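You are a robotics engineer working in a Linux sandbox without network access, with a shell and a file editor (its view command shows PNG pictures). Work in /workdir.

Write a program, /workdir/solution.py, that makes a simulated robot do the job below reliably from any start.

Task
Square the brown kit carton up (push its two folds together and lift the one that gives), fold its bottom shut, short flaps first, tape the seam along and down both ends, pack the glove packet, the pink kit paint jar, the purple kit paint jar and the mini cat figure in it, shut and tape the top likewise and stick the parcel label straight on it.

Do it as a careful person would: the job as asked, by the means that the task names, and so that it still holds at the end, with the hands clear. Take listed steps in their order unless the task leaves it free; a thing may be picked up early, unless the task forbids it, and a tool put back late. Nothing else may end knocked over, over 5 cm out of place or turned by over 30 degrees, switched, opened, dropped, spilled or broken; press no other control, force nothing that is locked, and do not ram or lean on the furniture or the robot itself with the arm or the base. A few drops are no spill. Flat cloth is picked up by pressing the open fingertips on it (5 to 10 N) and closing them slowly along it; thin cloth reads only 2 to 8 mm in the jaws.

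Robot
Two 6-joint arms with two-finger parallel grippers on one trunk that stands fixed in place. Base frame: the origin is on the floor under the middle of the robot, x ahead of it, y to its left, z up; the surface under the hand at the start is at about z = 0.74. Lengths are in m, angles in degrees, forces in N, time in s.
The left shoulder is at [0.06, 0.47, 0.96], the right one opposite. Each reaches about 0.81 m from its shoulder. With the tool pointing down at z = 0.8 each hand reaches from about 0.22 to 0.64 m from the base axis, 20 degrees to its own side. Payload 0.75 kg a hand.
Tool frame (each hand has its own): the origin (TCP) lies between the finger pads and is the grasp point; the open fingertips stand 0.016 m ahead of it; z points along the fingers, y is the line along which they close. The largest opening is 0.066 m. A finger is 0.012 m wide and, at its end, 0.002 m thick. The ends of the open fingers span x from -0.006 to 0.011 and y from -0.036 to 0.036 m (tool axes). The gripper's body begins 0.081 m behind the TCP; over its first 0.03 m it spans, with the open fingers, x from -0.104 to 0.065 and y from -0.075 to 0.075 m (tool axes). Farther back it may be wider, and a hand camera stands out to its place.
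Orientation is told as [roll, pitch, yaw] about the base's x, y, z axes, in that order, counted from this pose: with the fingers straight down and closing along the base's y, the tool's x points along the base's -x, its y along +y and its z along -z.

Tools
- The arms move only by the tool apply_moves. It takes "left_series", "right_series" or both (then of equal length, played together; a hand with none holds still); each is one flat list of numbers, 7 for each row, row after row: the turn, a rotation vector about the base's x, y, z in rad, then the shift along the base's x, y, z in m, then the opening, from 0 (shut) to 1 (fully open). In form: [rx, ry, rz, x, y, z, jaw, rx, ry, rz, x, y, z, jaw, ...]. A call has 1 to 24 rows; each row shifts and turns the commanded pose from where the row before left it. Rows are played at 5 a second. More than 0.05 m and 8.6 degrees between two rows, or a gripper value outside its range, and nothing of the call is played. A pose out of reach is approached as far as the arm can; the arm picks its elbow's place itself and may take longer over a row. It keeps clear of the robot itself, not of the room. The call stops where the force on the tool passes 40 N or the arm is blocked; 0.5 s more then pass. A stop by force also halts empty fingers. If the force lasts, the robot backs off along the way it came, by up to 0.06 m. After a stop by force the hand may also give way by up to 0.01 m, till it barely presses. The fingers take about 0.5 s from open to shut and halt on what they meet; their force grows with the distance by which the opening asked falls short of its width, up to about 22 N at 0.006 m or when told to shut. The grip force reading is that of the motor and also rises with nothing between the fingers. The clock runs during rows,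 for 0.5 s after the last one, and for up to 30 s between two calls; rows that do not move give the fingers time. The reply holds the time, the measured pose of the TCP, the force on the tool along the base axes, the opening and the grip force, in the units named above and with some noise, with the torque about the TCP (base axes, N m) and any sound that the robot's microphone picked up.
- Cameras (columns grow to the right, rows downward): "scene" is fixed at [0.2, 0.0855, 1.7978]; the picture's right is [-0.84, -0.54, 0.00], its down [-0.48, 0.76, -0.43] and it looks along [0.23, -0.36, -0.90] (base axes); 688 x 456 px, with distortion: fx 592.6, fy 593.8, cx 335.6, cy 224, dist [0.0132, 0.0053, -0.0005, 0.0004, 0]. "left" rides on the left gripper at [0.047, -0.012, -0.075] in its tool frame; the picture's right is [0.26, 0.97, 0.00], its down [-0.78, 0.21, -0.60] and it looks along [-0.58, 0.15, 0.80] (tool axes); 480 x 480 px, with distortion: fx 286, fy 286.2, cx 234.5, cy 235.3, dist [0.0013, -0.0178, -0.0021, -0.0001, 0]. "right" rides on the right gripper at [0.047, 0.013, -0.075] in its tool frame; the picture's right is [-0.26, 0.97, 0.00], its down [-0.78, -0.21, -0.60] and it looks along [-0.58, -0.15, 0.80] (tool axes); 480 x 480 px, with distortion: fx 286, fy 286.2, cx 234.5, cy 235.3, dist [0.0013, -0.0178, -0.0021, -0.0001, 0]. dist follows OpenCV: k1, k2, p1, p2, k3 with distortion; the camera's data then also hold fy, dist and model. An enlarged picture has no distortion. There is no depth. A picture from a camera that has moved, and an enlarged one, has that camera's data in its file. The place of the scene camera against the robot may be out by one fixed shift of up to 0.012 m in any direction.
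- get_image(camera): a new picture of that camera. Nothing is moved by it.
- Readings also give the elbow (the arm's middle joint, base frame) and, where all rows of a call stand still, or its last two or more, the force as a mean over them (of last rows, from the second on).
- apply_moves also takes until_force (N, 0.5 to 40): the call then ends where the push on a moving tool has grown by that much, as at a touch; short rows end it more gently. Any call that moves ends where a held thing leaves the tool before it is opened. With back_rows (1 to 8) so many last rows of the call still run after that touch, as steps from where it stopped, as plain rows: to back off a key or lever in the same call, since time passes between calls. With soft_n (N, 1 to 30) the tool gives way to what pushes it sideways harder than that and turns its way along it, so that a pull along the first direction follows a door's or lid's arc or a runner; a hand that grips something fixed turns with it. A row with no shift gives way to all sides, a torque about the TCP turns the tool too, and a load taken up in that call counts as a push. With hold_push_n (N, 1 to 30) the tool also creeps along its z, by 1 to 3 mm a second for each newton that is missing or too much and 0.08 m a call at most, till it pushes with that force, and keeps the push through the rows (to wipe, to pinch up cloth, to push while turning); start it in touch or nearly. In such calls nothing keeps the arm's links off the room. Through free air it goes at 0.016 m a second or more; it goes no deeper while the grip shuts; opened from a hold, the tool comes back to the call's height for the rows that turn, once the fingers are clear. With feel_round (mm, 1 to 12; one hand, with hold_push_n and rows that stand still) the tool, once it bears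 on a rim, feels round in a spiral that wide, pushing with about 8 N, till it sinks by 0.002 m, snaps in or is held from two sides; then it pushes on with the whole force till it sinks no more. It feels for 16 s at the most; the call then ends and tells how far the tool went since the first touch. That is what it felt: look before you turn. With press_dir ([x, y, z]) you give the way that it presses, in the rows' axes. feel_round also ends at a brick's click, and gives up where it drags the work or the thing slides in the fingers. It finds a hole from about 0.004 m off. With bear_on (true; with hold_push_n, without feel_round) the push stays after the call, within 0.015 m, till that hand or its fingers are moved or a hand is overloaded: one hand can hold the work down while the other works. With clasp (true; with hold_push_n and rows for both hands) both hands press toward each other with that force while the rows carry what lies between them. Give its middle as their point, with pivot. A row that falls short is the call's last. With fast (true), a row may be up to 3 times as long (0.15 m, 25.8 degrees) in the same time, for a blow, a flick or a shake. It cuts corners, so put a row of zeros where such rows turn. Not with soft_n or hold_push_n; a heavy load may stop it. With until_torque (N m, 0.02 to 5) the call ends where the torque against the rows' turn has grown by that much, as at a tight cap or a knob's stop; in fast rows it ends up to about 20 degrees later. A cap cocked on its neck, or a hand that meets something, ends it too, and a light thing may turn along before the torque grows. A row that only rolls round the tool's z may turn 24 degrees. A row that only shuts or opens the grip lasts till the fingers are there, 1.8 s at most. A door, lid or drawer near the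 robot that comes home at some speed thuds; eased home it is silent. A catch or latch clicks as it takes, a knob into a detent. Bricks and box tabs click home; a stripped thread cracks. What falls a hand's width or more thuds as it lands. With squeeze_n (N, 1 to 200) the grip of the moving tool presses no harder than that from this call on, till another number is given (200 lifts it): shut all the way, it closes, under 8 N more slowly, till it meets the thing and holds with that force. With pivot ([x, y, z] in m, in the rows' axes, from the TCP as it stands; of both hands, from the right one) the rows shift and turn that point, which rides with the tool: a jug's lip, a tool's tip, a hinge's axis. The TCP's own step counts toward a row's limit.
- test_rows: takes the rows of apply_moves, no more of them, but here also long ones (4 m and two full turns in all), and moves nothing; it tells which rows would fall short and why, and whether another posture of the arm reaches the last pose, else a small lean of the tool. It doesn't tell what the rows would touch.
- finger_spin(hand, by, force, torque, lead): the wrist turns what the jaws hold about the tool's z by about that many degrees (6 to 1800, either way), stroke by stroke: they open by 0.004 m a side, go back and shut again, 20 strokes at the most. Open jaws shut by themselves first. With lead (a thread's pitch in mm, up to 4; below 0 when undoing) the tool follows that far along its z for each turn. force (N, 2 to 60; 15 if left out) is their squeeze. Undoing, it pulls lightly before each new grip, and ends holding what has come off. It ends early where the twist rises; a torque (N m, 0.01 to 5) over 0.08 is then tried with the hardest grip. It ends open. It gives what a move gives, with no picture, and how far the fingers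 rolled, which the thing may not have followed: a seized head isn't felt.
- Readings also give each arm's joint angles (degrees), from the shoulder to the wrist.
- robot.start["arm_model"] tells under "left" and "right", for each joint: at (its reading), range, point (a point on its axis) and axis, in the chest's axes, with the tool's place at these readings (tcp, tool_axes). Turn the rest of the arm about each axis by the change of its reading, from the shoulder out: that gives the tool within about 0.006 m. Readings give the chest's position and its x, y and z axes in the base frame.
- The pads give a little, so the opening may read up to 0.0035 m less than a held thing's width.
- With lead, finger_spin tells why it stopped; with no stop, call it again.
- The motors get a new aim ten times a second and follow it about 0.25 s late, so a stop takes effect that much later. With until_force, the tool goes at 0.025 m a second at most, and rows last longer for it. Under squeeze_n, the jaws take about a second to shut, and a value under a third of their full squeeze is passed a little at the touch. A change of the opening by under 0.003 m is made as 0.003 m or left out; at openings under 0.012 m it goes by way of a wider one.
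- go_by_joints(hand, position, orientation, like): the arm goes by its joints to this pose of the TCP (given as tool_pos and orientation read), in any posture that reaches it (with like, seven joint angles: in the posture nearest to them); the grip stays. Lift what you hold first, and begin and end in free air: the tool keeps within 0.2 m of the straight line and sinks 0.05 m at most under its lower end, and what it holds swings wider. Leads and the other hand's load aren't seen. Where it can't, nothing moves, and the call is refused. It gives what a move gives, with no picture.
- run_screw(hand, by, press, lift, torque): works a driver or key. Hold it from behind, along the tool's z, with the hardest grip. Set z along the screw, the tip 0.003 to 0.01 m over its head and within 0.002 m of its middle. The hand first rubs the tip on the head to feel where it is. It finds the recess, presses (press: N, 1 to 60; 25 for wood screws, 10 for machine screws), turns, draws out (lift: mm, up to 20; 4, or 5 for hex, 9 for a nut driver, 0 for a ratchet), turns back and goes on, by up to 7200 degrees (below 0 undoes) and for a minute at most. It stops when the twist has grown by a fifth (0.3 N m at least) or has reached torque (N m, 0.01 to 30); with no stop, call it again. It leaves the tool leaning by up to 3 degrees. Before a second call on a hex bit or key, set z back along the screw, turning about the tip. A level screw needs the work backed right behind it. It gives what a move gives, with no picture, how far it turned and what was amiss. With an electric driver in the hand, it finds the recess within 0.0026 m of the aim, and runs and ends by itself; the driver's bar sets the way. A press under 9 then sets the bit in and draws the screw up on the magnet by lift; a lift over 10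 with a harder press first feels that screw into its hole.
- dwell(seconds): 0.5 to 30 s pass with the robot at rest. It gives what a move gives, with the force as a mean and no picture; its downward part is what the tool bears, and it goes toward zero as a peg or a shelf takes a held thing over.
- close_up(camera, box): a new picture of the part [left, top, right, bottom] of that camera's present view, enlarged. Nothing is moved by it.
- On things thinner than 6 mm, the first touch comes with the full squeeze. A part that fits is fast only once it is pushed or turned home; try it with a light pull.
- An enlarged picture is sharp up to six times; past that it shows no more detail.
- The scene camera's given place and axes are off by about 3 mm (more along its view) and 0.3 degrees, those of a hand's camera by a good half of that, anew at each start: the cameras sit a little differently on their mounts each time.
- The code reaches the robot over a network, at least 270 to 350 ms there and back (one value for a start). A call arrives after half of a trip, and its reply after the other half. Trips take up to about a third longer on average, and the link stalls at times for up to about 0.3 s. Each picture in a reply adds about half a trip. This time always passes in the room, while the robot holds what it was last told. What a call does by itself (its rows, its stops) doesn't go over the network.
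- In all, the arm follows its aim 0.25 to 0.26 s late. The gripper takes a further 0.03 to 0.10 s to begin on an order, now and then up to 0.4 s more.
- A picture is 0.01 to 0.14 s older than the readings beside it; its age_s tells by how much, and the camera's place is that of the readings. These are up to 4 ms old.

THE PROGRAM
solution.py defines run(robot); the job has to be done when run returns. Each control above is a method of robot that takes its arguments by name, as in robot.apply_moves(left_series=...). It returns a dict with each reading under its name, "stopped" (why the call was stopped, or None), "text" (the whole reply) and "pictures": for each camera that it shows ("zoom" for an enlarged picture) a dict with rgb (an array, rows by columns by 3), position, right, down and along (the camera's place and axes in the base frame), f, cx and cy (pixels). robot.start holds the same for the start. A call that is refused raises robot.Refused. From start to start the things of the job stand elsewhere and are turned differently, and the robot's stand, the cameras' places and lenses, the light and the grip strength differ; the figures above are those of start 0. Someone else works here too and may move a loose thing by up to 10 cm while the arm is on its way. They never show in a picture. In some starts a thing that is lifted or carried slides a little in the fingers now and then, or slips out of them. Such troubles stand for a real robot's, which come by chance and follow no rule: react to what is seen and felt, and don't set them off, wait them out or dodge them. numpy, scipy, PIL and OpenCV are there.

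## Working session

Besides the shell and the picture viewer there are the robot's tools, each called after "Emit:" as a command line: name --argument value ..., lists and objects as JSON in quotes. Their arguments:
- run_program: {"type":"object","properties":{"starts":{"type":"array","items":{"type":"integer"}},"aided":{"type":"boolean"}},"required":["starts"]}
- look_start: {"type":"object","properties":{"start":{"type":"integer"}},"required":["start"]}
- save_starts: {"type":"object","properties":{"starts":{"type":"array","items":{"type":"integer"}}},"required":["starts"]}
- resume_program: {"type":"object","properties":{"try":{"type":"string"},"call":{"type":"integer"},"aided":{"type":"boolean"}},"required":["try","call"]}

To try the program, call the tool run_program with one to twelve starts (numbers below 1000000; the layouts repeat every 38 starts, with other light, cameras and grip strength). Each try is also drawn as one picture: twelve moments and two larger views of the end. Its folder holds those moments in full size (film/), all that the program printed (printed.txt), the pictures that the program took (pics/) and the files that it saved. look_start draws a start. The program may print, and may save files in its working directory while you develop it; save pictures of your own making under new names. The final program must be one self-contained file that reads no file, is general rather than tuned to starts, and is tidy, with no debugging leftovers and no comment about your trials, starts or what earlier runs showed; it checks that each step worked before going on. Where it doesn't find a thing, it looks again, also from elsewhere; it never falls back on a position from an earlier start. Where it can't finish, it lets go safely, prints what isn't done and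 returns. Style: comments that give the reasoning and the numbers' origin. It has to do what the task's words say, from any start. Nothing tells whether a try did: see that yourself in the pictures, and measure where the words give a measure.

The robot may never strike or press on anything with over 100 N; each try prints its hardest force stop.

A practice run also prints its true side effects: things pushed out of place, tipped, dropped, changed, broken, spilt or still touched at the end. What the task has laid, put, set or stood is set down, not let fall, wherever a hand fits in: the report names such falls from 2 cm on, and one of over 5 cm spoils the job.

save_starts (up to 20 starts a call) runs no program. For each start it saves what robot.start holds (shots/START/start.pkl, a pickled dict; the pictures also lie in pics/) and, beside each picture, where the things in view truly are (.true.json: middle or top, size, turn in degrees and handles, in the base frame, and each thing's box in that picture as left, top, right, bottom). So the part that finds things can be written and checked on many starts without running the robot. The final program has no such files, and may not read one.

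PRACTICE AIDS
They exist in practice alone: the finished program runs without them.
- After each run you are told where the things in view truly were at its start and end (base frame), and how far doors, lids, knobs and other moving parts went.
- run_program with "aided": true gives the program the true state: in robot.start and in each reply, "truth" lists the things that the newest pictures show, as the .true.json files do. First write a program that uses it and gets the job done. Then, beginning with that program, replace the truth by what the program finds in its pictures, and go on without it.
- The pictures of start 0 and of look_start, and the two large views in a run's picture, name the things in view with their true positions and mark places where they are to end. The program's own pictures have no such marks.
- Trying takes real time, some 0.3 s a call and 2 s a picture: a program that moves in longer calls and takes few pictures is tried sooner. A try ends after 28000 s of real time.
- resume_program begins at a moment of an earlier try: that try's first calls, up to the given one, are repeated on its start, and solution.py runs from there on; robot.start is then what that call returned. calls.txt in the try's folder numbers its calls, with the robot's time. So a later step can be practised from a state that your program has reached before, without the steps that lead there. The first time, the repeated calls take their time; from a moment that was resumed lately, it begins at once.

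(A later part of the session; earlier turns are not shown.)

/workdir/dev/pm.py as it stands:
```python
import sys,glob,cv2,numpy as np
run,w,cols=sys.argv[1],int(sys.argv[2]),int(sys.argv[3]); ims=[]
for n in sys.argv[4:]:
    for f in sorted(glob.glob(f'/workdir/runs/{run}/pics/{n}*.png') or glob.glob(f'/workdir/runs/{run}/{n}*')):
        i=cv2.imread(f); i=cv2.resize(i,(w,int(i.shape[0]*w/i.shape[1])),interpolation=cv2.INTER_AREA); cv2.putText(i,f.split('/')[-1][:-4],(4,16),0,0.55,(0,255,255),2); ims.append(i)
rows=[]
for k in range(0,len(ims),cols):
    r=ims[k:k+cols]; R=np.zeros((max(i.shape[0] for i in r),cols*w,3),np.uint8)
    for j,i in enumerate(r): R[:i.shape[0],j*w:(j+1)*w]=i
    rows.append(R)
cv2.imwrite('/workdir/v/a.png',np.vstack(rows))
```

View /workdir/v/a.png

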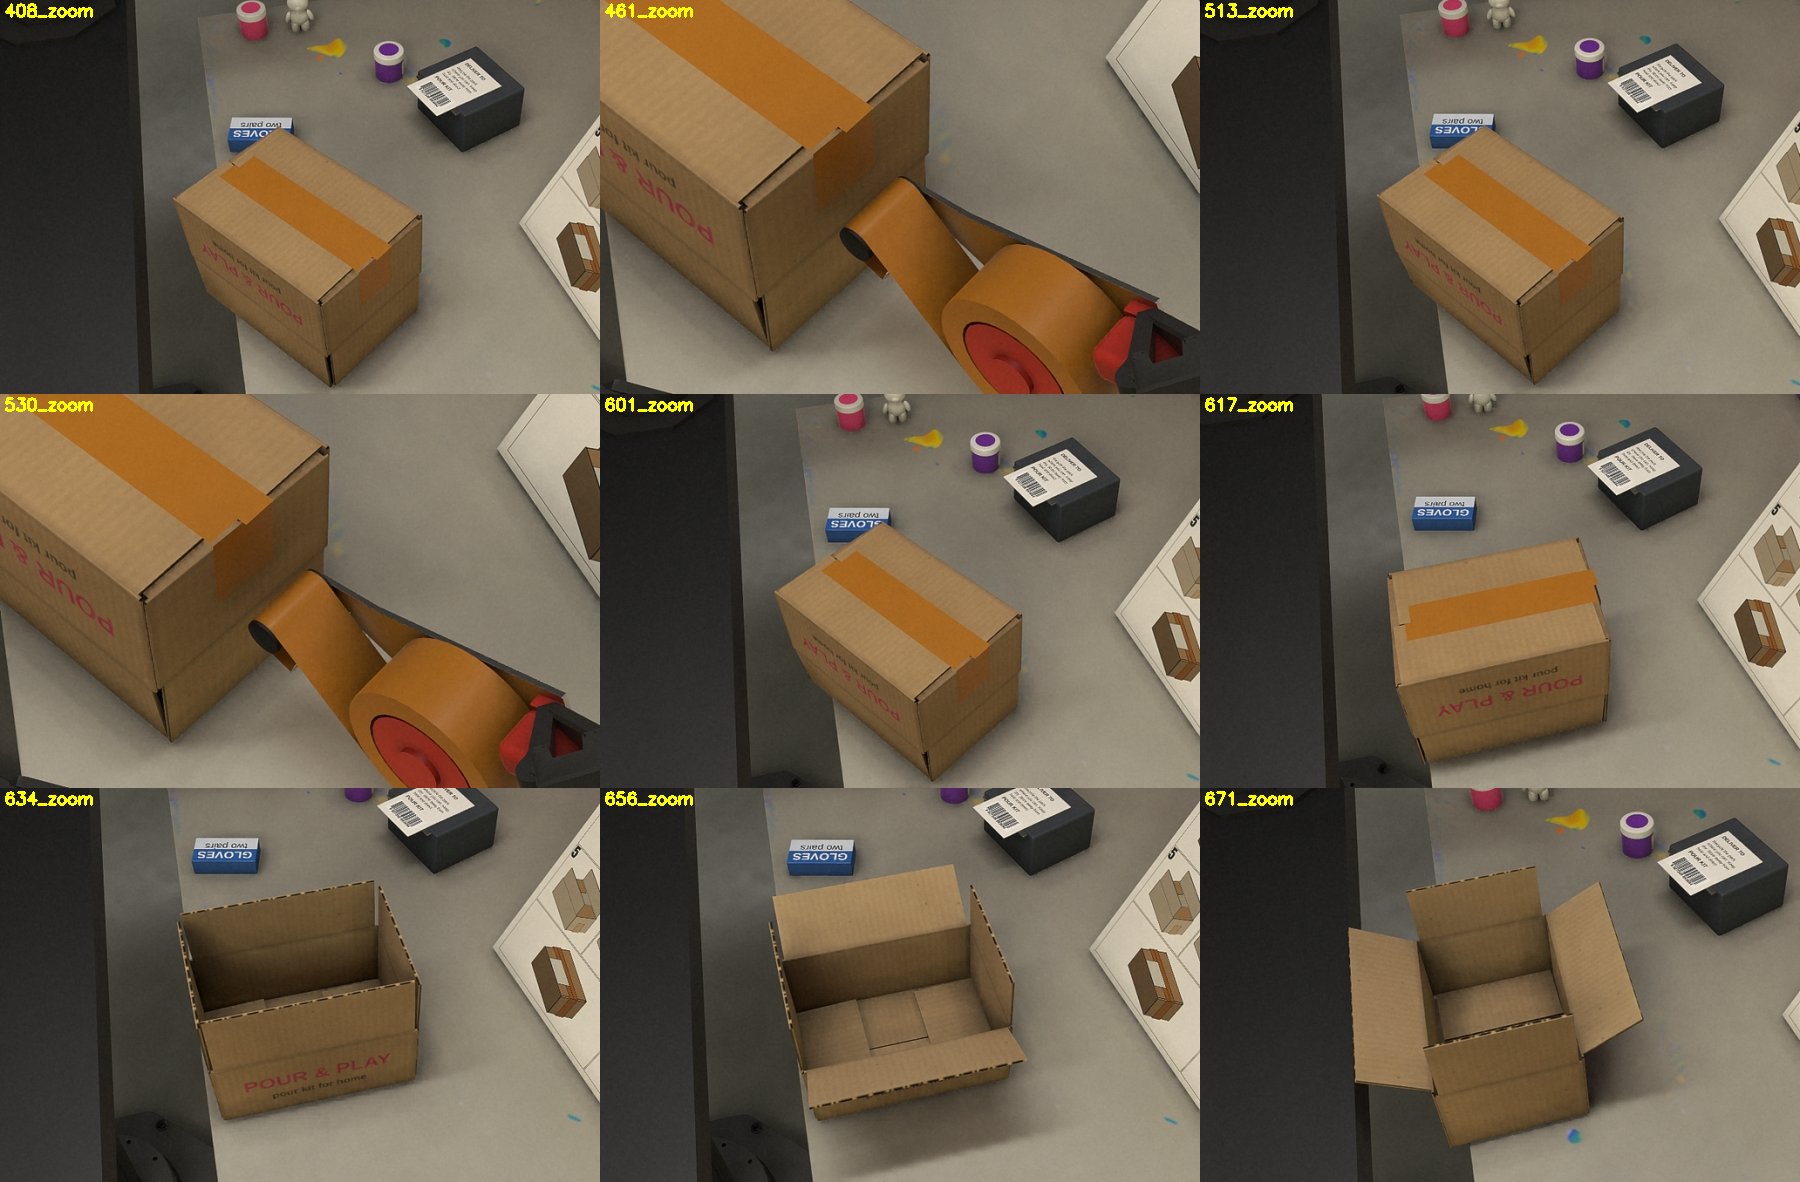

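```bash
cd /workdir; python3 dev/pm.py 137_start286 600 3 408 425 426 427 441 446; sed -n 330,420p runs/137_start286/calls.txt | cut -c1-100 | tr '\n' ';'; cat src/g_fold.py
```

```text
330 617.8 s apply_moves;331 618.9 s apply_moves;332 619.9 s apply_moves;333 621.3 s apply_moves;334 624.0 s apply_moves;335 625.0 s apply_moves;336 626.0 s apply_moves;337 627.1 s apply_moves;338 628.1 s apply_moves;339 629.1 s apply_moves;340 630.2 s apply_moves;341 631.2 s apply_moves;342 632.2 s apply_moves;343 633.3 s apply_moves;344 634.3 s apply_moves;345 635.3 s apply_moves;346 636.3 s apply_moves;347 637.4 s apply_moves;348 638.4 s apply_moves;349 639.4 s apply_moves;350 640.6 s apply_moves;351 646.4 s apply_moves;352 647.9 s apply_moves;353 648.9 s apply_moves;354 650.0 s apply_moves;355 652.0 s apply_moves;356 653.0 s apply_moves;357 654.0 s apply_moves;358 655.1 s apply_moves;359 656.1 s apply_moves;360 657.8 s apply_moves;361 659.2 s apply_moves;362 664.9 s apply_moves;363 667.3 s apply_moves;364 667.6 s close_up;365 671.5 s apply_moves;366 675.5 s apply_moves;367 676.8 s apply_moves;368 680.2 s apply_moves;369 681.2 s apply_moves;370 682.3 s apply_moves;371 683.5 s apply_moves;372 684.8 s apply_moves;373 685.8 s apply_moves;374 686.8 s apply_moves;375 691.3 s apply_moves;376 692.3 s apply_moves;377 693.7 s apply_moves;378 697.8 s apply_moves;379 702.5 s apply_moves;380 702.8 s close_up;381 704.7 s close_up;382 710.6 s close_up;383 714.7 s apply_moves;384 719.5 s apply_moves;385 720.5 s apply_moves;386 721.7 s apply_moves;387 723.0 s apply_moves;388 724.2 s apply_moves;389 725.2 s apply_moves;390 729.7 s apply_moves;391 731.0 s apply_moves;392 732.4 s apply_moves;393 735.2 s apply_moves;394 738.8 s apply_moves;395 739.1 s close_up;396 746.0 s apply_moves;397 748.7 s apply_moves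;398 749.7 s apply_moves;399 750.0 s get_image;400 753.5 s apply_moves;401 754.5 s apply_moves;402 755.5 s apply_moves;403 756.5 s apply_moves;404 758.1 s apply_moves;405 759.2 s apply_moves;406 760.2 s apply_moves;407 761.6 s apply_moves;408 763.5 s apply_moves;409 764.9 s apply_moves;410 771.2 s apply_moves;411 775.9 s apply_moves;412 776.9 s apply_moves;413 777.9 s apply_moves;414 778.2 s close_up;415 781.1 s apply_moves;416 782.1 s apply_moves;417 783.1 s apply_moves;418 784.2 s apply_moves;419 785.8 s apply_moves;420 787.4 s apply_moves;# ---------------------------------------------------------------- folding
# A crease springs back by up to 58 degrees. A short flap therefore stays shut only if it has
# been pressed far into the carton; the long ones can't be, and are held until they are taped.

LONG = {'left': 'left', 'right': 'right'}  # which hand takes which flap
SHORT = {'left': 'near', 'right': 'far'}
PINCH = 0.044  # how far from its crease a flap is held
# Spots on the top at which the carton is slid: in the corners, where two walls bear, or near the
# edges of long flaps that stand half open.
CORNER_SPOTS, EDGE_SPOTS = ([vec(sx * x, sy * y, BOARD) for sx in (1, -1) for sy in (1, -1)] for x, y in ((0.095, 0.06), (0.097, 0.03)))
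LEFT_REACH = 0.61  # from the left shoulder, with the fingertip pointing down


class Folder(Watcher):
    def insist(self, step, done, fault, tries=3, **swings):
        """Does a step until the carton is seen to be as wanted. If the step breaks off, the hands
        let go, and it begins anew from what is then seen."""
        for _ in range(tries):
            if done():
                return
            try:
                step()
            except Trouble as trouble:
                self.report(f'Trying again, as {trouble}.')
                self.withdraw()
            self.find_box(**swings)
        if not done():
            raise Trouble(fault)

    def report(self, text):
        print(text)

    def withdraw(self):
        """Frees the empty hands from the carton, and puts the gun back."""
        for side, arm in self.arms.items():
            if not len(arm.load) and norm(arm.goal - self.homes[side]) > 0.001:
                self.let_go(side)

    def pinch(self, side, name, later=(), leans=(0, 12, -12, 24, -24, 34, -34, 44, -44), beside=None):
        """Takes a flap from above, in a way that allows the carton these later poses."""
        hinge = self.box.hinge(name, self.box.flaps[name])

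        def path(lean, tilt, sign):
            T = hinge @ pose((0, BOARD / 2, PINCH), rot(X, -tilt)) @ fingers(0 * X, tan(lean) * X - Z, sign * Y)
            return [shifted(T, 0.05 * hinge[:3, 2]), T] + [K @ inv(self.box.frame) @ T for K in self.way_through(later)]

        # The carton moves with the hand, so only the first two poses have to keep clear of it.
        reached = lambda way: self.rate(side, [path(*way)], self.things(), beside=[self.homes[OTHER[side]]])[0] > 0.004
        groups = [filter(reached, product(leans, [tilt], (1, -1))) for tilt in (0, 12)]
        way = self.prefer(side, lambda *way: path(*way)[:2], groups, self.around([name]), 0.04, beside)
        above, T = path(*way)[:2]
        self.travel(side, above, self.around(), 0.04)
        self.settle(side)
        self.move({side: T}, speed=0.08)
        self.grip(side, 0, rest=2, squeeze_n=200)
        self.box.frame = shifted(self.box.frame, -PINCH * sin(way[1]) * hinge[:3, 1] * (1, 1, 0))  # tilted pads tilt the flap
        self.check_pinch(side)

    def check_pinch(self, side):
        if not 0.0015 < self.arms[side].width < 0.007:
            raise Trouble(f'the {side} hand does not hold the flap')

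    def let_go(self, *sides):
        self.play({}, jaws=dict.fromkeys(sides, 0.04), rest=1)
        self.back_off(*sides, by=0.06, astride=True)

    def way_through(self, stations):
        return [between(A, B, k / 3) for A, B in zip([self.box.frame, *stations], stations) for k in range(1, 4)]

    def drag(self, sides, stations):
        """Slides the carton through these poses by the flaps that are pinched."""
        frames = self.way_through(stations)
        holds = {side: inv(self.box.frame) @ self.arms[side].goal for side in sides}
        self.move({side: [K @ hold for K in frames] for side, hold in holds.items()}, speed=0.07, turn=25)
        self.box.frame = frames[-1]
        for side in sides:
            self.check_pinch(side)

    def slide(self, spots, goal, rise=0.0):
        """Slides the carton to the goal under fingertips that press on these spots of its top, which
        may stand higher by rise. Only their ends grip well, so they lean by 18 degrees at the most.
        A hand that works alone is open, as the carton would swivel under a single point."""
        frames, width = [between(self.box.frame, goal, k / 6) for k in range(7)], OPENING * (len(spots) == 1)
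        middle, rise, paths = at(frames[3], np.mean(list(spots.values()), 0)), rise + 0.03, {}
        for side, spot in spots.items():
            tips = np.array([at(K, spot) for K in frames])
            outward = unit((tips[3] - SHOULDER[side]) * (1, 1, 0))
            path = lambda lean, turn, rise=0: [fingers(tip + rise * Z, outward * sin(lean) - Z * cos(lean), rot(Z, turn) @ outward) for tip in tips]
            # The hand is widest toward its -x, which is kept away from the other hand.
            ways = [way for way in product((0, 10, 18), range(0, 360, 30)) for T in path(*way)[:1]
                    if T[:3, 0] @ (middle - tips[3]) > -1e-6 and abs(T[2, 1]) * width < 1e-6]
            beside = [shifted(T, rise * Z) for T in paths['left'][2:5]] if paths else [self.homes[OTHER[side]]]
            paths[side] = path(*self.best(side, lambda *way: path(*way, rise)[::3], ways, self.things(), width, beside))
        for side, path in paths.items():
            self.travel(side, shifted(path[0], rise * Z), self.around(), width)
        self.settle(*spots)
        self.move({side: shifted(path[0], 0.006 * Z) for side, path in paths.items()}, speed=0.08)
        self.lower(spots, 4.5, 0.03)
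        paths = {side: [shifted(T, Z * (self.arms[side].goal - path[0])[2, 3]) for T in path[1:]] for side, path in paths.items()}
        self.move(paths, speed=0.05, turn=20)
        # The arms trail their aim, and the pads give by 3 mm.
        beyond = {side: 0.003 * unit((path[-1] - path[-2])[:3, 3] + 1e-9) - self.arms[side].lag * vec(1, 1, 0) for side, path in paths.items()}
        self.move({side: shifted(path[-1], beyond[side]) for side, path in paths.items()}, speed=0.05)
        self.move({side: shifted(path[-1], (0.015 + rise) * Z) for side, path in paths.items()}, speed=0.08)
        self.box.frame = goal

    def slide_box(self, goal):
        """Slides the standing carton to the goal, but turns it only as far as the left hand can follow."""
        start, turn = self.box.frame, np.degrees(norm(turn_between(self.box.frame, goal)))
        spots, rise = (CORNER_SPOTS, 0) if min(self.box.flaps[name] for name in LONG) > 75 else (EDGE_SPOTS, 0.04)

        def leg(spot, share):
            end = pose(goal[:3, 3], between(start, goal, share)[:3, :3])
            reach = max(norm((at(between(start, end, k / 3), spot) - SHOULDER['left'])[:2]) for k in range(4))
            return share * turn - 5000 * max(reach - LEFT_REACH, 0) - 10 * reach, spot, end

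        shares = np.linspace(0, min(100 / (turn + 1e-9), 1), 21)
        _, spot, end = max((leg(spot, share) for spot in spots for share in shares), key=lambda leg: leg[0])
        self.slide({'left': spot, 'right': spot * (-1, -1, 1)}, end, rise)

    def off_place(self, goal):
        """How far the carton's corners are from where they should be."""
        corners = CORNERS * (LENGTH, WIDTH, 0)
        return np.linalg.norm(at(self.box.frame, corners) - at(goal, corners), axis=1).max()

    def place_box(self, *stations, within=0.025):
        """With an upright short flap in either hand the carton follows exactly, also when it is
        full. Once they are folded, one hand takes it by a long flap, and after that it is slid."""
        def step():
            if max(self.box.flaps[name] for name in LONG) > 30:
                return self.slide_box(stations[-1])
            hands = SHORT if max(self.box.flaps[name] for name in SHORT.values()) < 30 else {'right': 'right'}
            if 'left' not in hands and self.box.flaps['right'] < -30:  # the right hand can't get outside that
                hands = {'left': 'left'}
            way = stations if self.off_place(stations[-1]) > 0.08 else stations[-1:]
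            for side, name in hands.items():
                self.pinch(side, name, way)
            self.drag(hands, way)
            self.let_go(*hands)

        self.insist(step, lambda: self.off_place(stations[-1]) < within, 'the carton cannot be brought to its place', 7)

    def plan_stroke(self, side, name, angles, radius, leans, along=0 * X, inside=False, leeway=0.0, beside=None, upright=False):
        """The poses in which shut fingers turn a flap through these angles, after one that is clear of it.

        A fingertip doesn't slide on the board, so it follows the arc of one point of the flap.
        leans gives how far the finger leans outward at the first and at the last angle."""
        axes, out = self.box.frame[:3, :3], SIDES[name][0]

        def poses(more, aside, turn, over, some=angles[::3] + angles[-1:]):
            path = []
            for angle in some:
                share = np.clip((angle - angles[0]) / (angles[-1] - angles[0]) * 1.4 - 0.4, 0, 1)
                lean = leans[0] + more + share * (leans[1] - leans[0] - more)
                # A flap that hangs outward meets the finger's flank, 25 degrees off its axis, with its
                # edge. That has to slide up the flank, or its friction lifts the carton.
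                flank = 0 if inside else max(25 - lean - angle, 0)
                edge = (FLAP - radius) * (1 - 0.25 * sin(flank))
                tip = self.box.on_flap(name, angle, FLAP - edge * cos(flank), np.cross(out, Z) @ along + leeway * np.tanh(over),
                                       -BOARD if inside else edge * sin(flank))
                down = Z + out * tan(lean) + np.cross(out, Z) * tan(aside)
                path.append(fingers(tip, -axes @ down, axes @ rot(Z, turn) @ X))
            offs = [(0, -0.02, 0.035), (0, -0.02, 0)] if inside else [(0, 0.03, 0)]
            return [shifted(path[0], self.box.hinge(name, max(angles[0], 0))[:3, :3] @ off) for off in offs] + path

        options = product((0, 10), (0, 8, -8) if upright else (0, 15, -15, 30, -30, 40, -40), range(0, 360, 45), [0])
        boxes = self.around(LONG if name in LONG else [name])
        return poses(*self.best(side, poses, options, boxes, 0, beside, (0, 0 if upright else 4, 10, 0.3)), angles)

    def bend(self, strokes, holder=None):
        for side, stroke in strokes.items():
            self.travel(side, stroke[0], self.around(), 0)
        self.settle(*strokes)
        paths = {side: stroke[1:] + stroke[-1:] for side, stroke in strokes.items()}
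        # The arm that holds an upright flap is pushed off its aim by up to 35 mm; with one that hangs, by half that.
        if not holder:
            self.trace(paths)
        elif not self.trace({**paths, holder: [self.arms[holder].tcp] * len(stroke)}, give_up=0.03 if self.box.flaps[holder] < -20 else 0.045):
            raise Trouble('the carton gives way instead of its flap')

    def unbend(self, strokes, flaps, seconds=8):
        """Holds the flaps till their creases have set, and lets them spring back against the fingers."""
        self.call('dwell', seconds=seconds)
        for side, name in flaps.items():
            _, out, up = at(inv(self.box.hinge(name, 0)) @ self.arms[side].tcp, (0.003, 0, 0.016))
            angle = wrap(heading([up, -out]) + np.degrees(BOARD / np.hypot(out, up)) - 30) + 30
            self.box.flaps[name] = np.sign(angle) * (abs(angle) - 17) / 1.445  # measured on these creases
        self.move({side: stroke[:-1][-5:][::-2] for side, stroke in strokes.items()}, speed=0.08)
        self.back_off(*strokes, by=0.02)

    def fold(self, side, name, *how, **more):
        strokes = {side: self.plan_stroke(side, name, *how, **more)}
        self.bend(strokes)
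        self.unbend(strokes, {side: name})

    def fold_short(self, side, name, last, along=0 * X):
        # The finger leans outward to clear the upright flap's edge, and ends upright inside.
        first = min(self.box.flaps[name] - 5, 60)
        angles = [angle for angle in (0, 15, 30, 42, 54, 64, 72, 80, 88, 100, 115, 130, 142, last) if angle > first - 8]
        self.fold(side, name, angles, 0.046, (15, -8), along, leeway=0.03 - 0.6 * norm(along))

    def fold_long(self):
        """The carton is too light to stay put. So the left hand holds its flap while the right one
        folds its own, and that fingertip, upright, then keeps the carton down for the left hand."""
        strokes = {}
        for side, radius, lean, along in (('left', 0.055, 32, 0.03), ('right', 0.052, 10, 0.003)):
            first = self.box.flaps[side] - 2
            angles = list(np.linspace(first, 90, max(int((90 - first) / 14), 2) + 2))
            strokes[side] = self.plan_stroke(side, side, angles, radius, (25 - min(first, 0) / 3, lean), along * X,
                                             beside=strokes.get('left', [self.homes['right']])[-3:], upright=side == 'right')
        holder = 'left' if max(self.box.flaps[name] for name in LONG) < 30 else None
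        if holder:
            self.pinch('left', 'left', beside=strokes['right'])
            # A flap that hangs outward is pushed upward at first, which tips the carton unless
            # the crease of the other one bears against that.
            angle = self.box.flaps['left']
            brace = [self.box.hinge('left', angle + more) @ inv(self.box.hinge('left', angle)) @ self.left.goal for more in (0, 10, 20, 30)]
            if angle < -35 and self.rate('left', [brace], self.things(), beside=strokes['right'])[0] > 0.003:
                self.move({'left': brace}, speed=0.05, turn=20)
        self.bend({'right': strokes['right']}, holder)
        self.lower(['right'], 5, 0.012)
        self.box.flaps['right'] = 90
        if holder:
            self.let_go('left')
        self.bend({'left': strokes['left']})
        # The fingers go back no farther than the flaps follow, lest they hook the edges.
        for side, seconds in (('left', 8), ('right', 0.5)):
            self.unbend({side: strokes[side][-4:]}, {side: side}, seconds)

    def splay(self):
        """The hand is wider than the carton, so the long flaps have to hang outward. Both hands
        pull against each other."""
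        strokes = {}
        for side in HANDS:
            strokes[side] = self.plan_stroke(side, side, [0, -20, -40, -60, -80, -98], 0.06, (15, 20), inside=True, beside=strokes.get('left'))
        self.bend(strokes)
        self.unbend(strokes, LONG)
```

View /workdir/v/a.png

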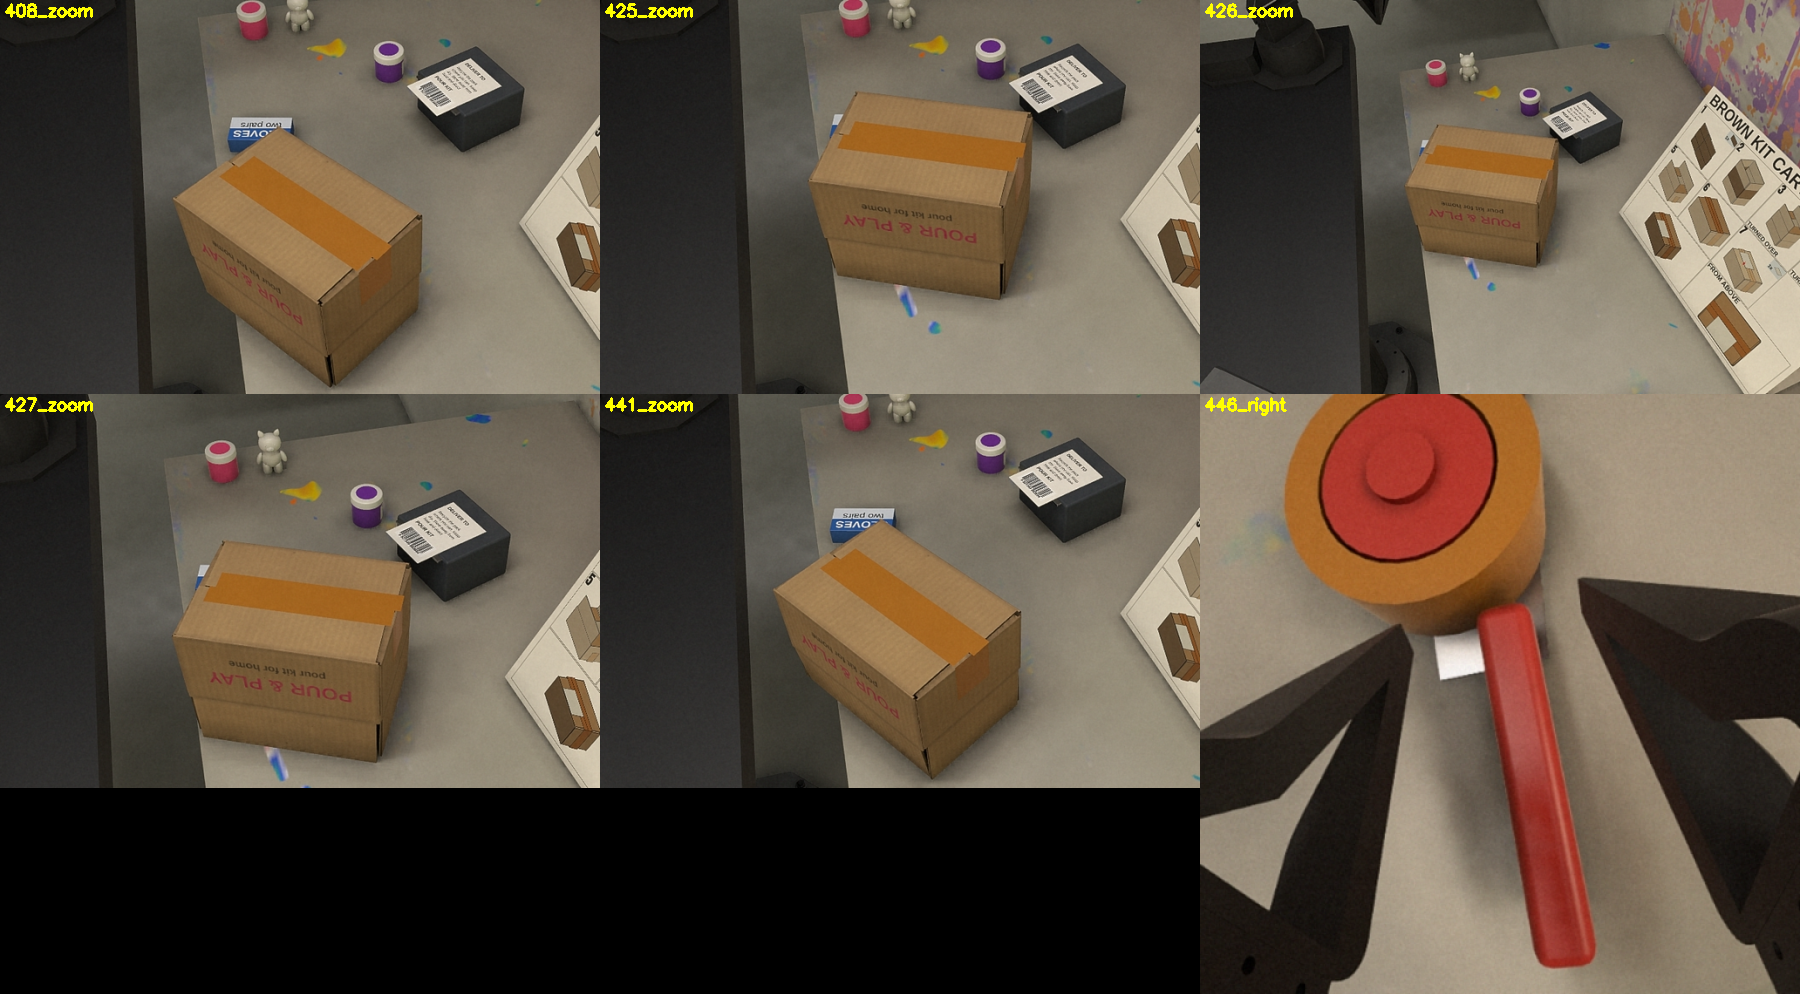

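```bash
cd /workdir; cat src/f_sight.py; cat src/d_carton.py
```

```text
# ---------------------------------------------------------------- seeing the carton
# The carton's model is fitted to the scene camera's picture: coarsely by the brown area that
# it covers, and finely by the steps in colour along those of its edges that are in sight.

CORNERS = np.array(list(product((-0.5, 0.5), repeat=3)))
# Points along the twelve edges of a box, in shares of its size.
RIMS = np.array([[np.roll((share, *ends), axis) for share in np.linspace(-0.5, 0.5, 13)]
                 for axis in range(3) for ends in product((-0.5, 0.5), repeat=2)])


def varied(box, p):
    """The carton slid by p[:3], and with p[3:] added to its angles."""
    if isinstance(box, Tube):  # the upper wall, which shows best, stays where it is
        angle = float(np.clip(box.angle + p[3], 2, 135))
        return Tube(slid(box.frame, p) @ pose(X * WIDTH * (cos(box.angle) - cos(angle))), angle)
    other = Box(slid(box.frame, p), box.skew + p[3])
    for name, more in zip(SIDES, p[4:]):
        # A long flap springs back to 62 degrees outward at the most. An upright short one may be
        # seen edge on, and must not be fitted to other edges.
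        limits = (-62, 90) if name in LONG else (-12, 12) if abs(box.flaps[name]) < 15 else (-90, 110)
        other.flaps[name] = float(np.clip(box.flaps[name] + more, *limits))
    return other


def swung(box, name, angle):
    return varied(box, [0] * 4 + [(other == name) * (angle - box.flaps[name]) for other in SIDES])


class Sight:
    """A picture made ready for that. plain marks where nothing but the carton can be brown."""

    def __init__(self, view, plain):
        self.view = view
        brown = tint(view, 'brown')
        # Glare on the tape, the print and what is packed leave holes in the brown; deep shade tells nothing.
        whole = ndimage.binary_fill_holes(ndimage.binary_closing(brown * plain > 0.4, iterations=4))
        cover = (brown - 0.5) * view.free
        cover *= np.where(cover > 0, 0.25 + 0.75 * plain, (1 - 0.8 * whole) * np.clip((view.light + 1.4) / 0.7, 0, 1))
        self.cover = cv2.resize(cover, None, fx=0.25, fy=0.25, interpolation=cv2.INTER_AREA)
        self.whole = self.cover[self.cover > 0.2].sum() + 100
        slopes = np.gradient(cv2.GaussianBlur(view.colours * vec(1, 1.5, 1.5), (0, 0), 0.7), axis=(0, 1))
        step = np.square(slopes).sum((0, -1)) * np.exp(np.minimum(view.light, 0))  # the dark is grainier
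        self.steps = np.float32((step / (step + 0.04 ** 2) - 0.25) * cv2.erode(view.free, np.ones((7, 7))))

    def area(self, box):
        mask = np.zeros(self.cover.shape, np.uint8)
        floor = [(box.frame @ pose(-HEIGHT * Z), (LENGTH, WIDTH, 0))] if abs(box.frame[2, 3] - UPRIGHT) < 0.02 else []
        for T, size in box.parts() + floor:
            hull = cv2.convexHull(np.round(4 * self.view.pixels(at(T, CORNERS * size)) - 6).astype(np.int32))
            cv2.fillConvexPoly(mask, hull, 1, shift=4)
        return (self.cover * mask).sum() / self.whole

    def lines(self, parts):
        """The pieces of the boards' edges that no board hides, as pairs of pixels."""
        points = np.vstack([at(T, RIMS[np.repeat(size, 4) > 0.01] * size) for T, size in parts])
        seen = np.ones(points.shape[:2], bool)
        for T, size in parts:
            start, way = (points - T[:3, 3]) @ T[:3, :3], (self.view.T[:3, 3] - points) @ T[:3, :3] + 1e-9
            half = (np.asarray(size) / 2 - 0.0003) * np.sign(way)
            seen &= np.maximum(((-half - start) / way).max(-1), 0) > ((half - start) / way).min(-1)
        change = np.diff(np.pad(seen, ((0, 0), (1, 1))).astype(int))
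        pixels = self.view.pixels(points)
        return np.stack([pixels[change[:, :-1] > 0], pixels[change[:, 1:] < 0]], 1)

    def edges(self, parts):
        # The lines are drawn, so that edges that fall together count only once.
        mask = cv2.polylines(np.zeros(self.steps.shape, np.uint8), list(np.round(16 * self.lines(parts)).astype(np.int32)), False, 255, 2, cv2.LINE_AA, 4)
        return cv2.multiply(self.steps, mask, dtype=cv2.CV_32F).sum() / 255 / self.view.scale / 3

    def score(self, box):
        return 2 * self.area(box) + self.edges(box.parts())

    def believes(self, box):
        """On a pale table true fits show 0.6 for the edges, or 0.9 with open flaps; false ones 0.3 less.
        The label and glare may leave little that is brown, which clear edges make up for."""
        plain = isinstance(box, Tube) or min(box.flaps[name] for name in LONG) > 75
        area, edges = self.area(box), self.edges(box.parts()) - (0.38 if plain else 0.62)
        return area > 0.2 and edges > 0 or area > 0 and edges > 0.35

    def fit(self, guesses, swings):
        """The best carton near any of these guesses; swings gives the angles to try for some flaps.
        A short flap that is folded hardly shows against the inside, and is left as it is."""
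        def merit(box):  # seen face on, a flap looks alike over 20 degrees; it then keeps its angle
            return self.score(box) - sum(min(0.004 * abs(box.flaps[name] - flaps[name]), 0.05) for name in flaps if name in LONG)

        flaps = getattr(guesses[0], 'flaps', {})
        free = [1] * 4 + [name in swings or abs(angle) < 15 or name in LONG and angle < 85 for name, angle in flaps.items()]
        steps, spread = vec(0.003, 0.003, 1.5, 2, 4, 4, 4, 4)[:len(free)][np.flatnonzero(free)], np.eye(len(free))[np.flatnonzero(free)]
        best = lambda boxes: max(boxes, key=merit)
        slide = lambda box, p: varied(box, np.r_[p, np.zeros(len(free) - 3)])
        guesses = guesses + [slide(box, climb(lambda p: self.area(slide(box, p)), (0.024, 0.024, 8), 4)) for box in guesses]
        guesses = [best(slide(box, (x, y, 0)) for x, y in product(np.arange(-0.018, 0.019, 0.006), repeat=2)) for box in guesses]
        box = best([slide(box, climb(lambda p: self.score(slide(box, p)), (0.004, 0.004, 3), 2)) for box in guesses])
        for scale in (1, 0.4):
            if isinstance(box, Tube):
                box = best(varied(box, (0, 0, 0, more)) for more in range(-30, 31, 2))
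            elif max(box.flaps[name] for name in LONG) < 30:  # a short flap that was missed still stands
                for name in SHORT.values():
                    missed = best(swung(box, name, angle) for angle in range(0, 16, 3))
                    box = missed if self.score(missed) > self.score(box) + 0.15 else box
            for name, angles in swings.items():
                box = best(swung(box, name, angle) for angle in angles)
            box = varied(box, climb(lambda p: merit(varied(box, p @ spread)), steps * scale, 3) @ spread)
        return box


class Watcher(Eyes):
    def sight(self, view):
        plain = copy(view)
        x, y, _ = view.on_level(np.dstack(np.meshgrid(*map(np.arange, view.free.shape[::-1]))), TABLE).transpose(2, 0, 1)
        plain.free = np.float32((x > self.front + 0.008) & (y < self.left_edge))
        for T, size in self.things():
            plain.hide(at(T, CORNERS * size), 3)
        return Sight(view, plain.free)

    def look_from_hand(self, side, point):
        """A view of that point from high over it, or None if the hand has no room there."""
        back = unit((SHOULDER[side] - point) * vec(1, 1, 0))
        for out in (0.08, 0.14, 0.2):
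            for view in self.look_round(side, [((*(point + out * back)[:2], max(1.12, point[2] + 0.25)), (point - 0.04 * back)[:2], 0)]):
                view.scale = view.K[0, 0] / norm(view.T[:3, 3] - point) / 1.2  # the carton is much nearer than the table
                self.go_home(side)
                return view
        return None

    def find_box(self, **swings):
        """Finds the carton near its supposed place. If that fails it looks wider, and then from each
        hand; it also looks again if the carton has moved far. swings gives the angles at which the
        flaps that were just folded may stand."""
        self.go_home(*HANDS)
        wider, tube = 0, isinstance(self.box, Tube)
        for _ in range(6):
            middle = at(self.box.frame, (0.15, 0, 0.03) if tube else 0 * X)
            view = (wider in (2, 3) and self.look_from_hand(HANDS[3 - wider], middle)
                    or self.look_down(middle, (0.27 if tube else 0.22) + 0.1 * min(wider, 3)))
            sight, guesses = self.sight(view), [self.box]
            if tube:
                yaws = heading(self.box.frame[:3, 0]) + np.arange(-75, 76, 5)
                flat = search([view], FLAT, TABLE, yaws, np.linalg.norm(grid(TABLE) - self.box.frame[:3, 3], axis=-1) < 0.35)
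                guesses = [Tube(self.box.frame, angle) for angle in (88, 45, 2)] + [Tube(flat)]
            if wider:
                guesses += [varied(guesses[0], (0, 0, turn, 0, 0, 0, 0, 0)) for turn in (-50, -25, 25, 50)]
            box = sight.fit(guesses, swings)
            if not sight.believes(box):
                wider += 1
                continue
            old, self.box, self.overview = self.box, box, view
            if (view.side or not wider) and norm((box.frame - old.frame)[:3, 3]) < 0.06:
                return
            wider = 0
        raise Trouble('the carton is not to be seen as it should stand')
# ---------------------------------------------------------------- the carton
# Sizes between the creases, which lie on the inner faces of the board.

LENGTH, WIDTH, HEIGHT, FLAP, BOARD = 0.22, 0.15, 0.102, 0.076, 0.0035
SIDES = {'near': (X, LENGTH, WIDTH), 'far': (-X, LENGTH, WIDTH), 'left': (-Y, WIDTH, LENGTH), 'right': (Y, WIDTH, LENGTH)}

# The rim's height when the carton stands on its unfolded top flaps, and on its shut bottom.
UPSIDE_DOWN, UPRIGHT = TABLE + 0.177, TABLE + HEIGHT + BOARD

# The flat carton's frame lies on the table in the middle of the fold that gives way last, with x
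# toward the other fold and y toward the top flaps. Its outline was fitted to close-ups.
FLAT_LENGTH, FLAT_HALF, FLAT_TOP = LENGTH + WIDTH, 0.1265, 0.0122
FLAT = [('brown', 0.5, rectangle(0.02, FLAT_LENGTH - 0.02, -0.105, 0.105, 0.01, 0.02)),
        ('brown', 0.5, border(0.002, FLAT_LENGTH - 0.002, -0.125, 0.125, 0.01, -0.012, 0.006)),
        ('brown', -0.6, border(0.002, FLAT_LENGTH - 0.002, -0.125, 0.125, 0.01, 0.012, 0.006))]


def flat_edges():
    """The edges of the four uppermost flaps; those on the short wall slope up to the slot."""
    edges = []
    for sign in (-1, 1):
        for x0, x1, half, z0, z1 in ((0.0033, WIDTH - 0.0033, 0.123, 0.007, FLAT_TOP),
                                     (WIDTH + 0.0033, FLAT_LENGTH - 0.0033, FLAT_HALF, FLAT_TOP, FLAT_TOP)):
            corners = [vec(x, sign * y, z) for x, y, z in ((x1, 0.057, z1), (x1, half, z1), (x0, half, z0), (x0, 0.057, z0))]
            corners = corners[::sign]
            edges += zip(corners, corners[1:])
    return edge_points(edges)


class Tube:
    """The carton as it lies in the flat one's frame, with its short walls raised by an angle."""

    names = 'under', 'upper', 'lifted', 'following'

    def __init__(self, frame, angle=2.0):
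        self.frame, self.angle = frame, angle

    def on_wall(self, angle, radius, along):
        """A point on the outside of the short wall that is lifted."""
        return at(self.frame, vec(LENGTH, along, BOARD) + rot(Y, -angle) @ vec(radius, 0, -BOARD))

    def as_box(self):
        """The same carton with its bottom flaps, which point toward -y, taken as the upper ones."""
        middle = vec(LENGTH / 2, FLAP - FLAT_HALF, BOARD) + rot(Y, -self.angle)[:, 0] * WIDTH / 2
        return Box(self.frame @ pose(middle, np.column_stack([-X, -Z, -Y])), 90 - self.angle)

    def parts(self, without=()):
        """The walls, each with its flaps, as boxes."""
        raised, foot = rot(Y, -self.angle), BOARD * Z
        walls = ((foot, np.eye(3), LENGTH, -1), (foot + WIDTH * raised[:, 0], np.eye(3), LENGTH, 1),
                 (foot + LENGTH * X, raised, WIDTH, -1), (foot, raised, WIDTH, 1))
        return [(self.frame @ pose(start + R @ vec(span / 2, 0, out * BOARD / 2), R), (span, 2 * FLAT_HALF, BOARD))
                for name, (start, R, span, out) in zip(self.names, walls) if name not in without]


class Box:
    """The carton as it stands. Its frame lies in the middle between the creases of the long
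    upper flaps; x runs along the seam, from the far end to the near one, and z is up."""

    def __init__(self, frame, skew=0.0):
        self.frame, self.skew = frame, skew  # skew: by how much the short walls are turned off square
        self.flaps = dict.fromkeys(SIDES, 0.0)  # 0 is upright, 90 is shut

    def hinge(self, name, angle):
        """A flap's frame: x along its crease, y out of its outer face, z to its free edge."""
        out, span, _ = SIDES[name]
        slanted = rot(Z, -self.skew) @ out
        # The short flaps are creased one board lower, so that the long ones lie on them.
        middle, out = (out * span / 2 - Z * BOARD, slanted) if span == LENGTH else (slanted * span / 2, out)
        along = np.cross(out, Z)
        return self.frame @ pose(middle, rot(along, angle) @ np.column_stack([along, out, Z]))

    def on_flap(self, name, angle, radius, along=0.0, off=0.0):
        return at(self.hinge(name, angle), (along, BOARD + off, radius))

    def parts(self, without=()):
        """The walls and flaps as boxes, for the check of room."""
        boxes = []
        for name, (_, _, breadth) in SIDES.items():
            crease = self.hinge(name, 0)
            height = (crease[2, 3] if self.frame[2, 2] > 0.9 else UPSIDE_DOWN) - TABLE
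            boxes.append((crease @ pose((0, BOARD / 2, -height / 2)), (breadth, BOARD, height)))
            if name not in without:
                middle = pose((0, BOARD / 2, FLAP / 2))
                boxes.append((self.hinge(name, self.flaps[name]) @ middle, (breadth - 2 * BOARD, BOARD, FLAP)))
        return boxes
```

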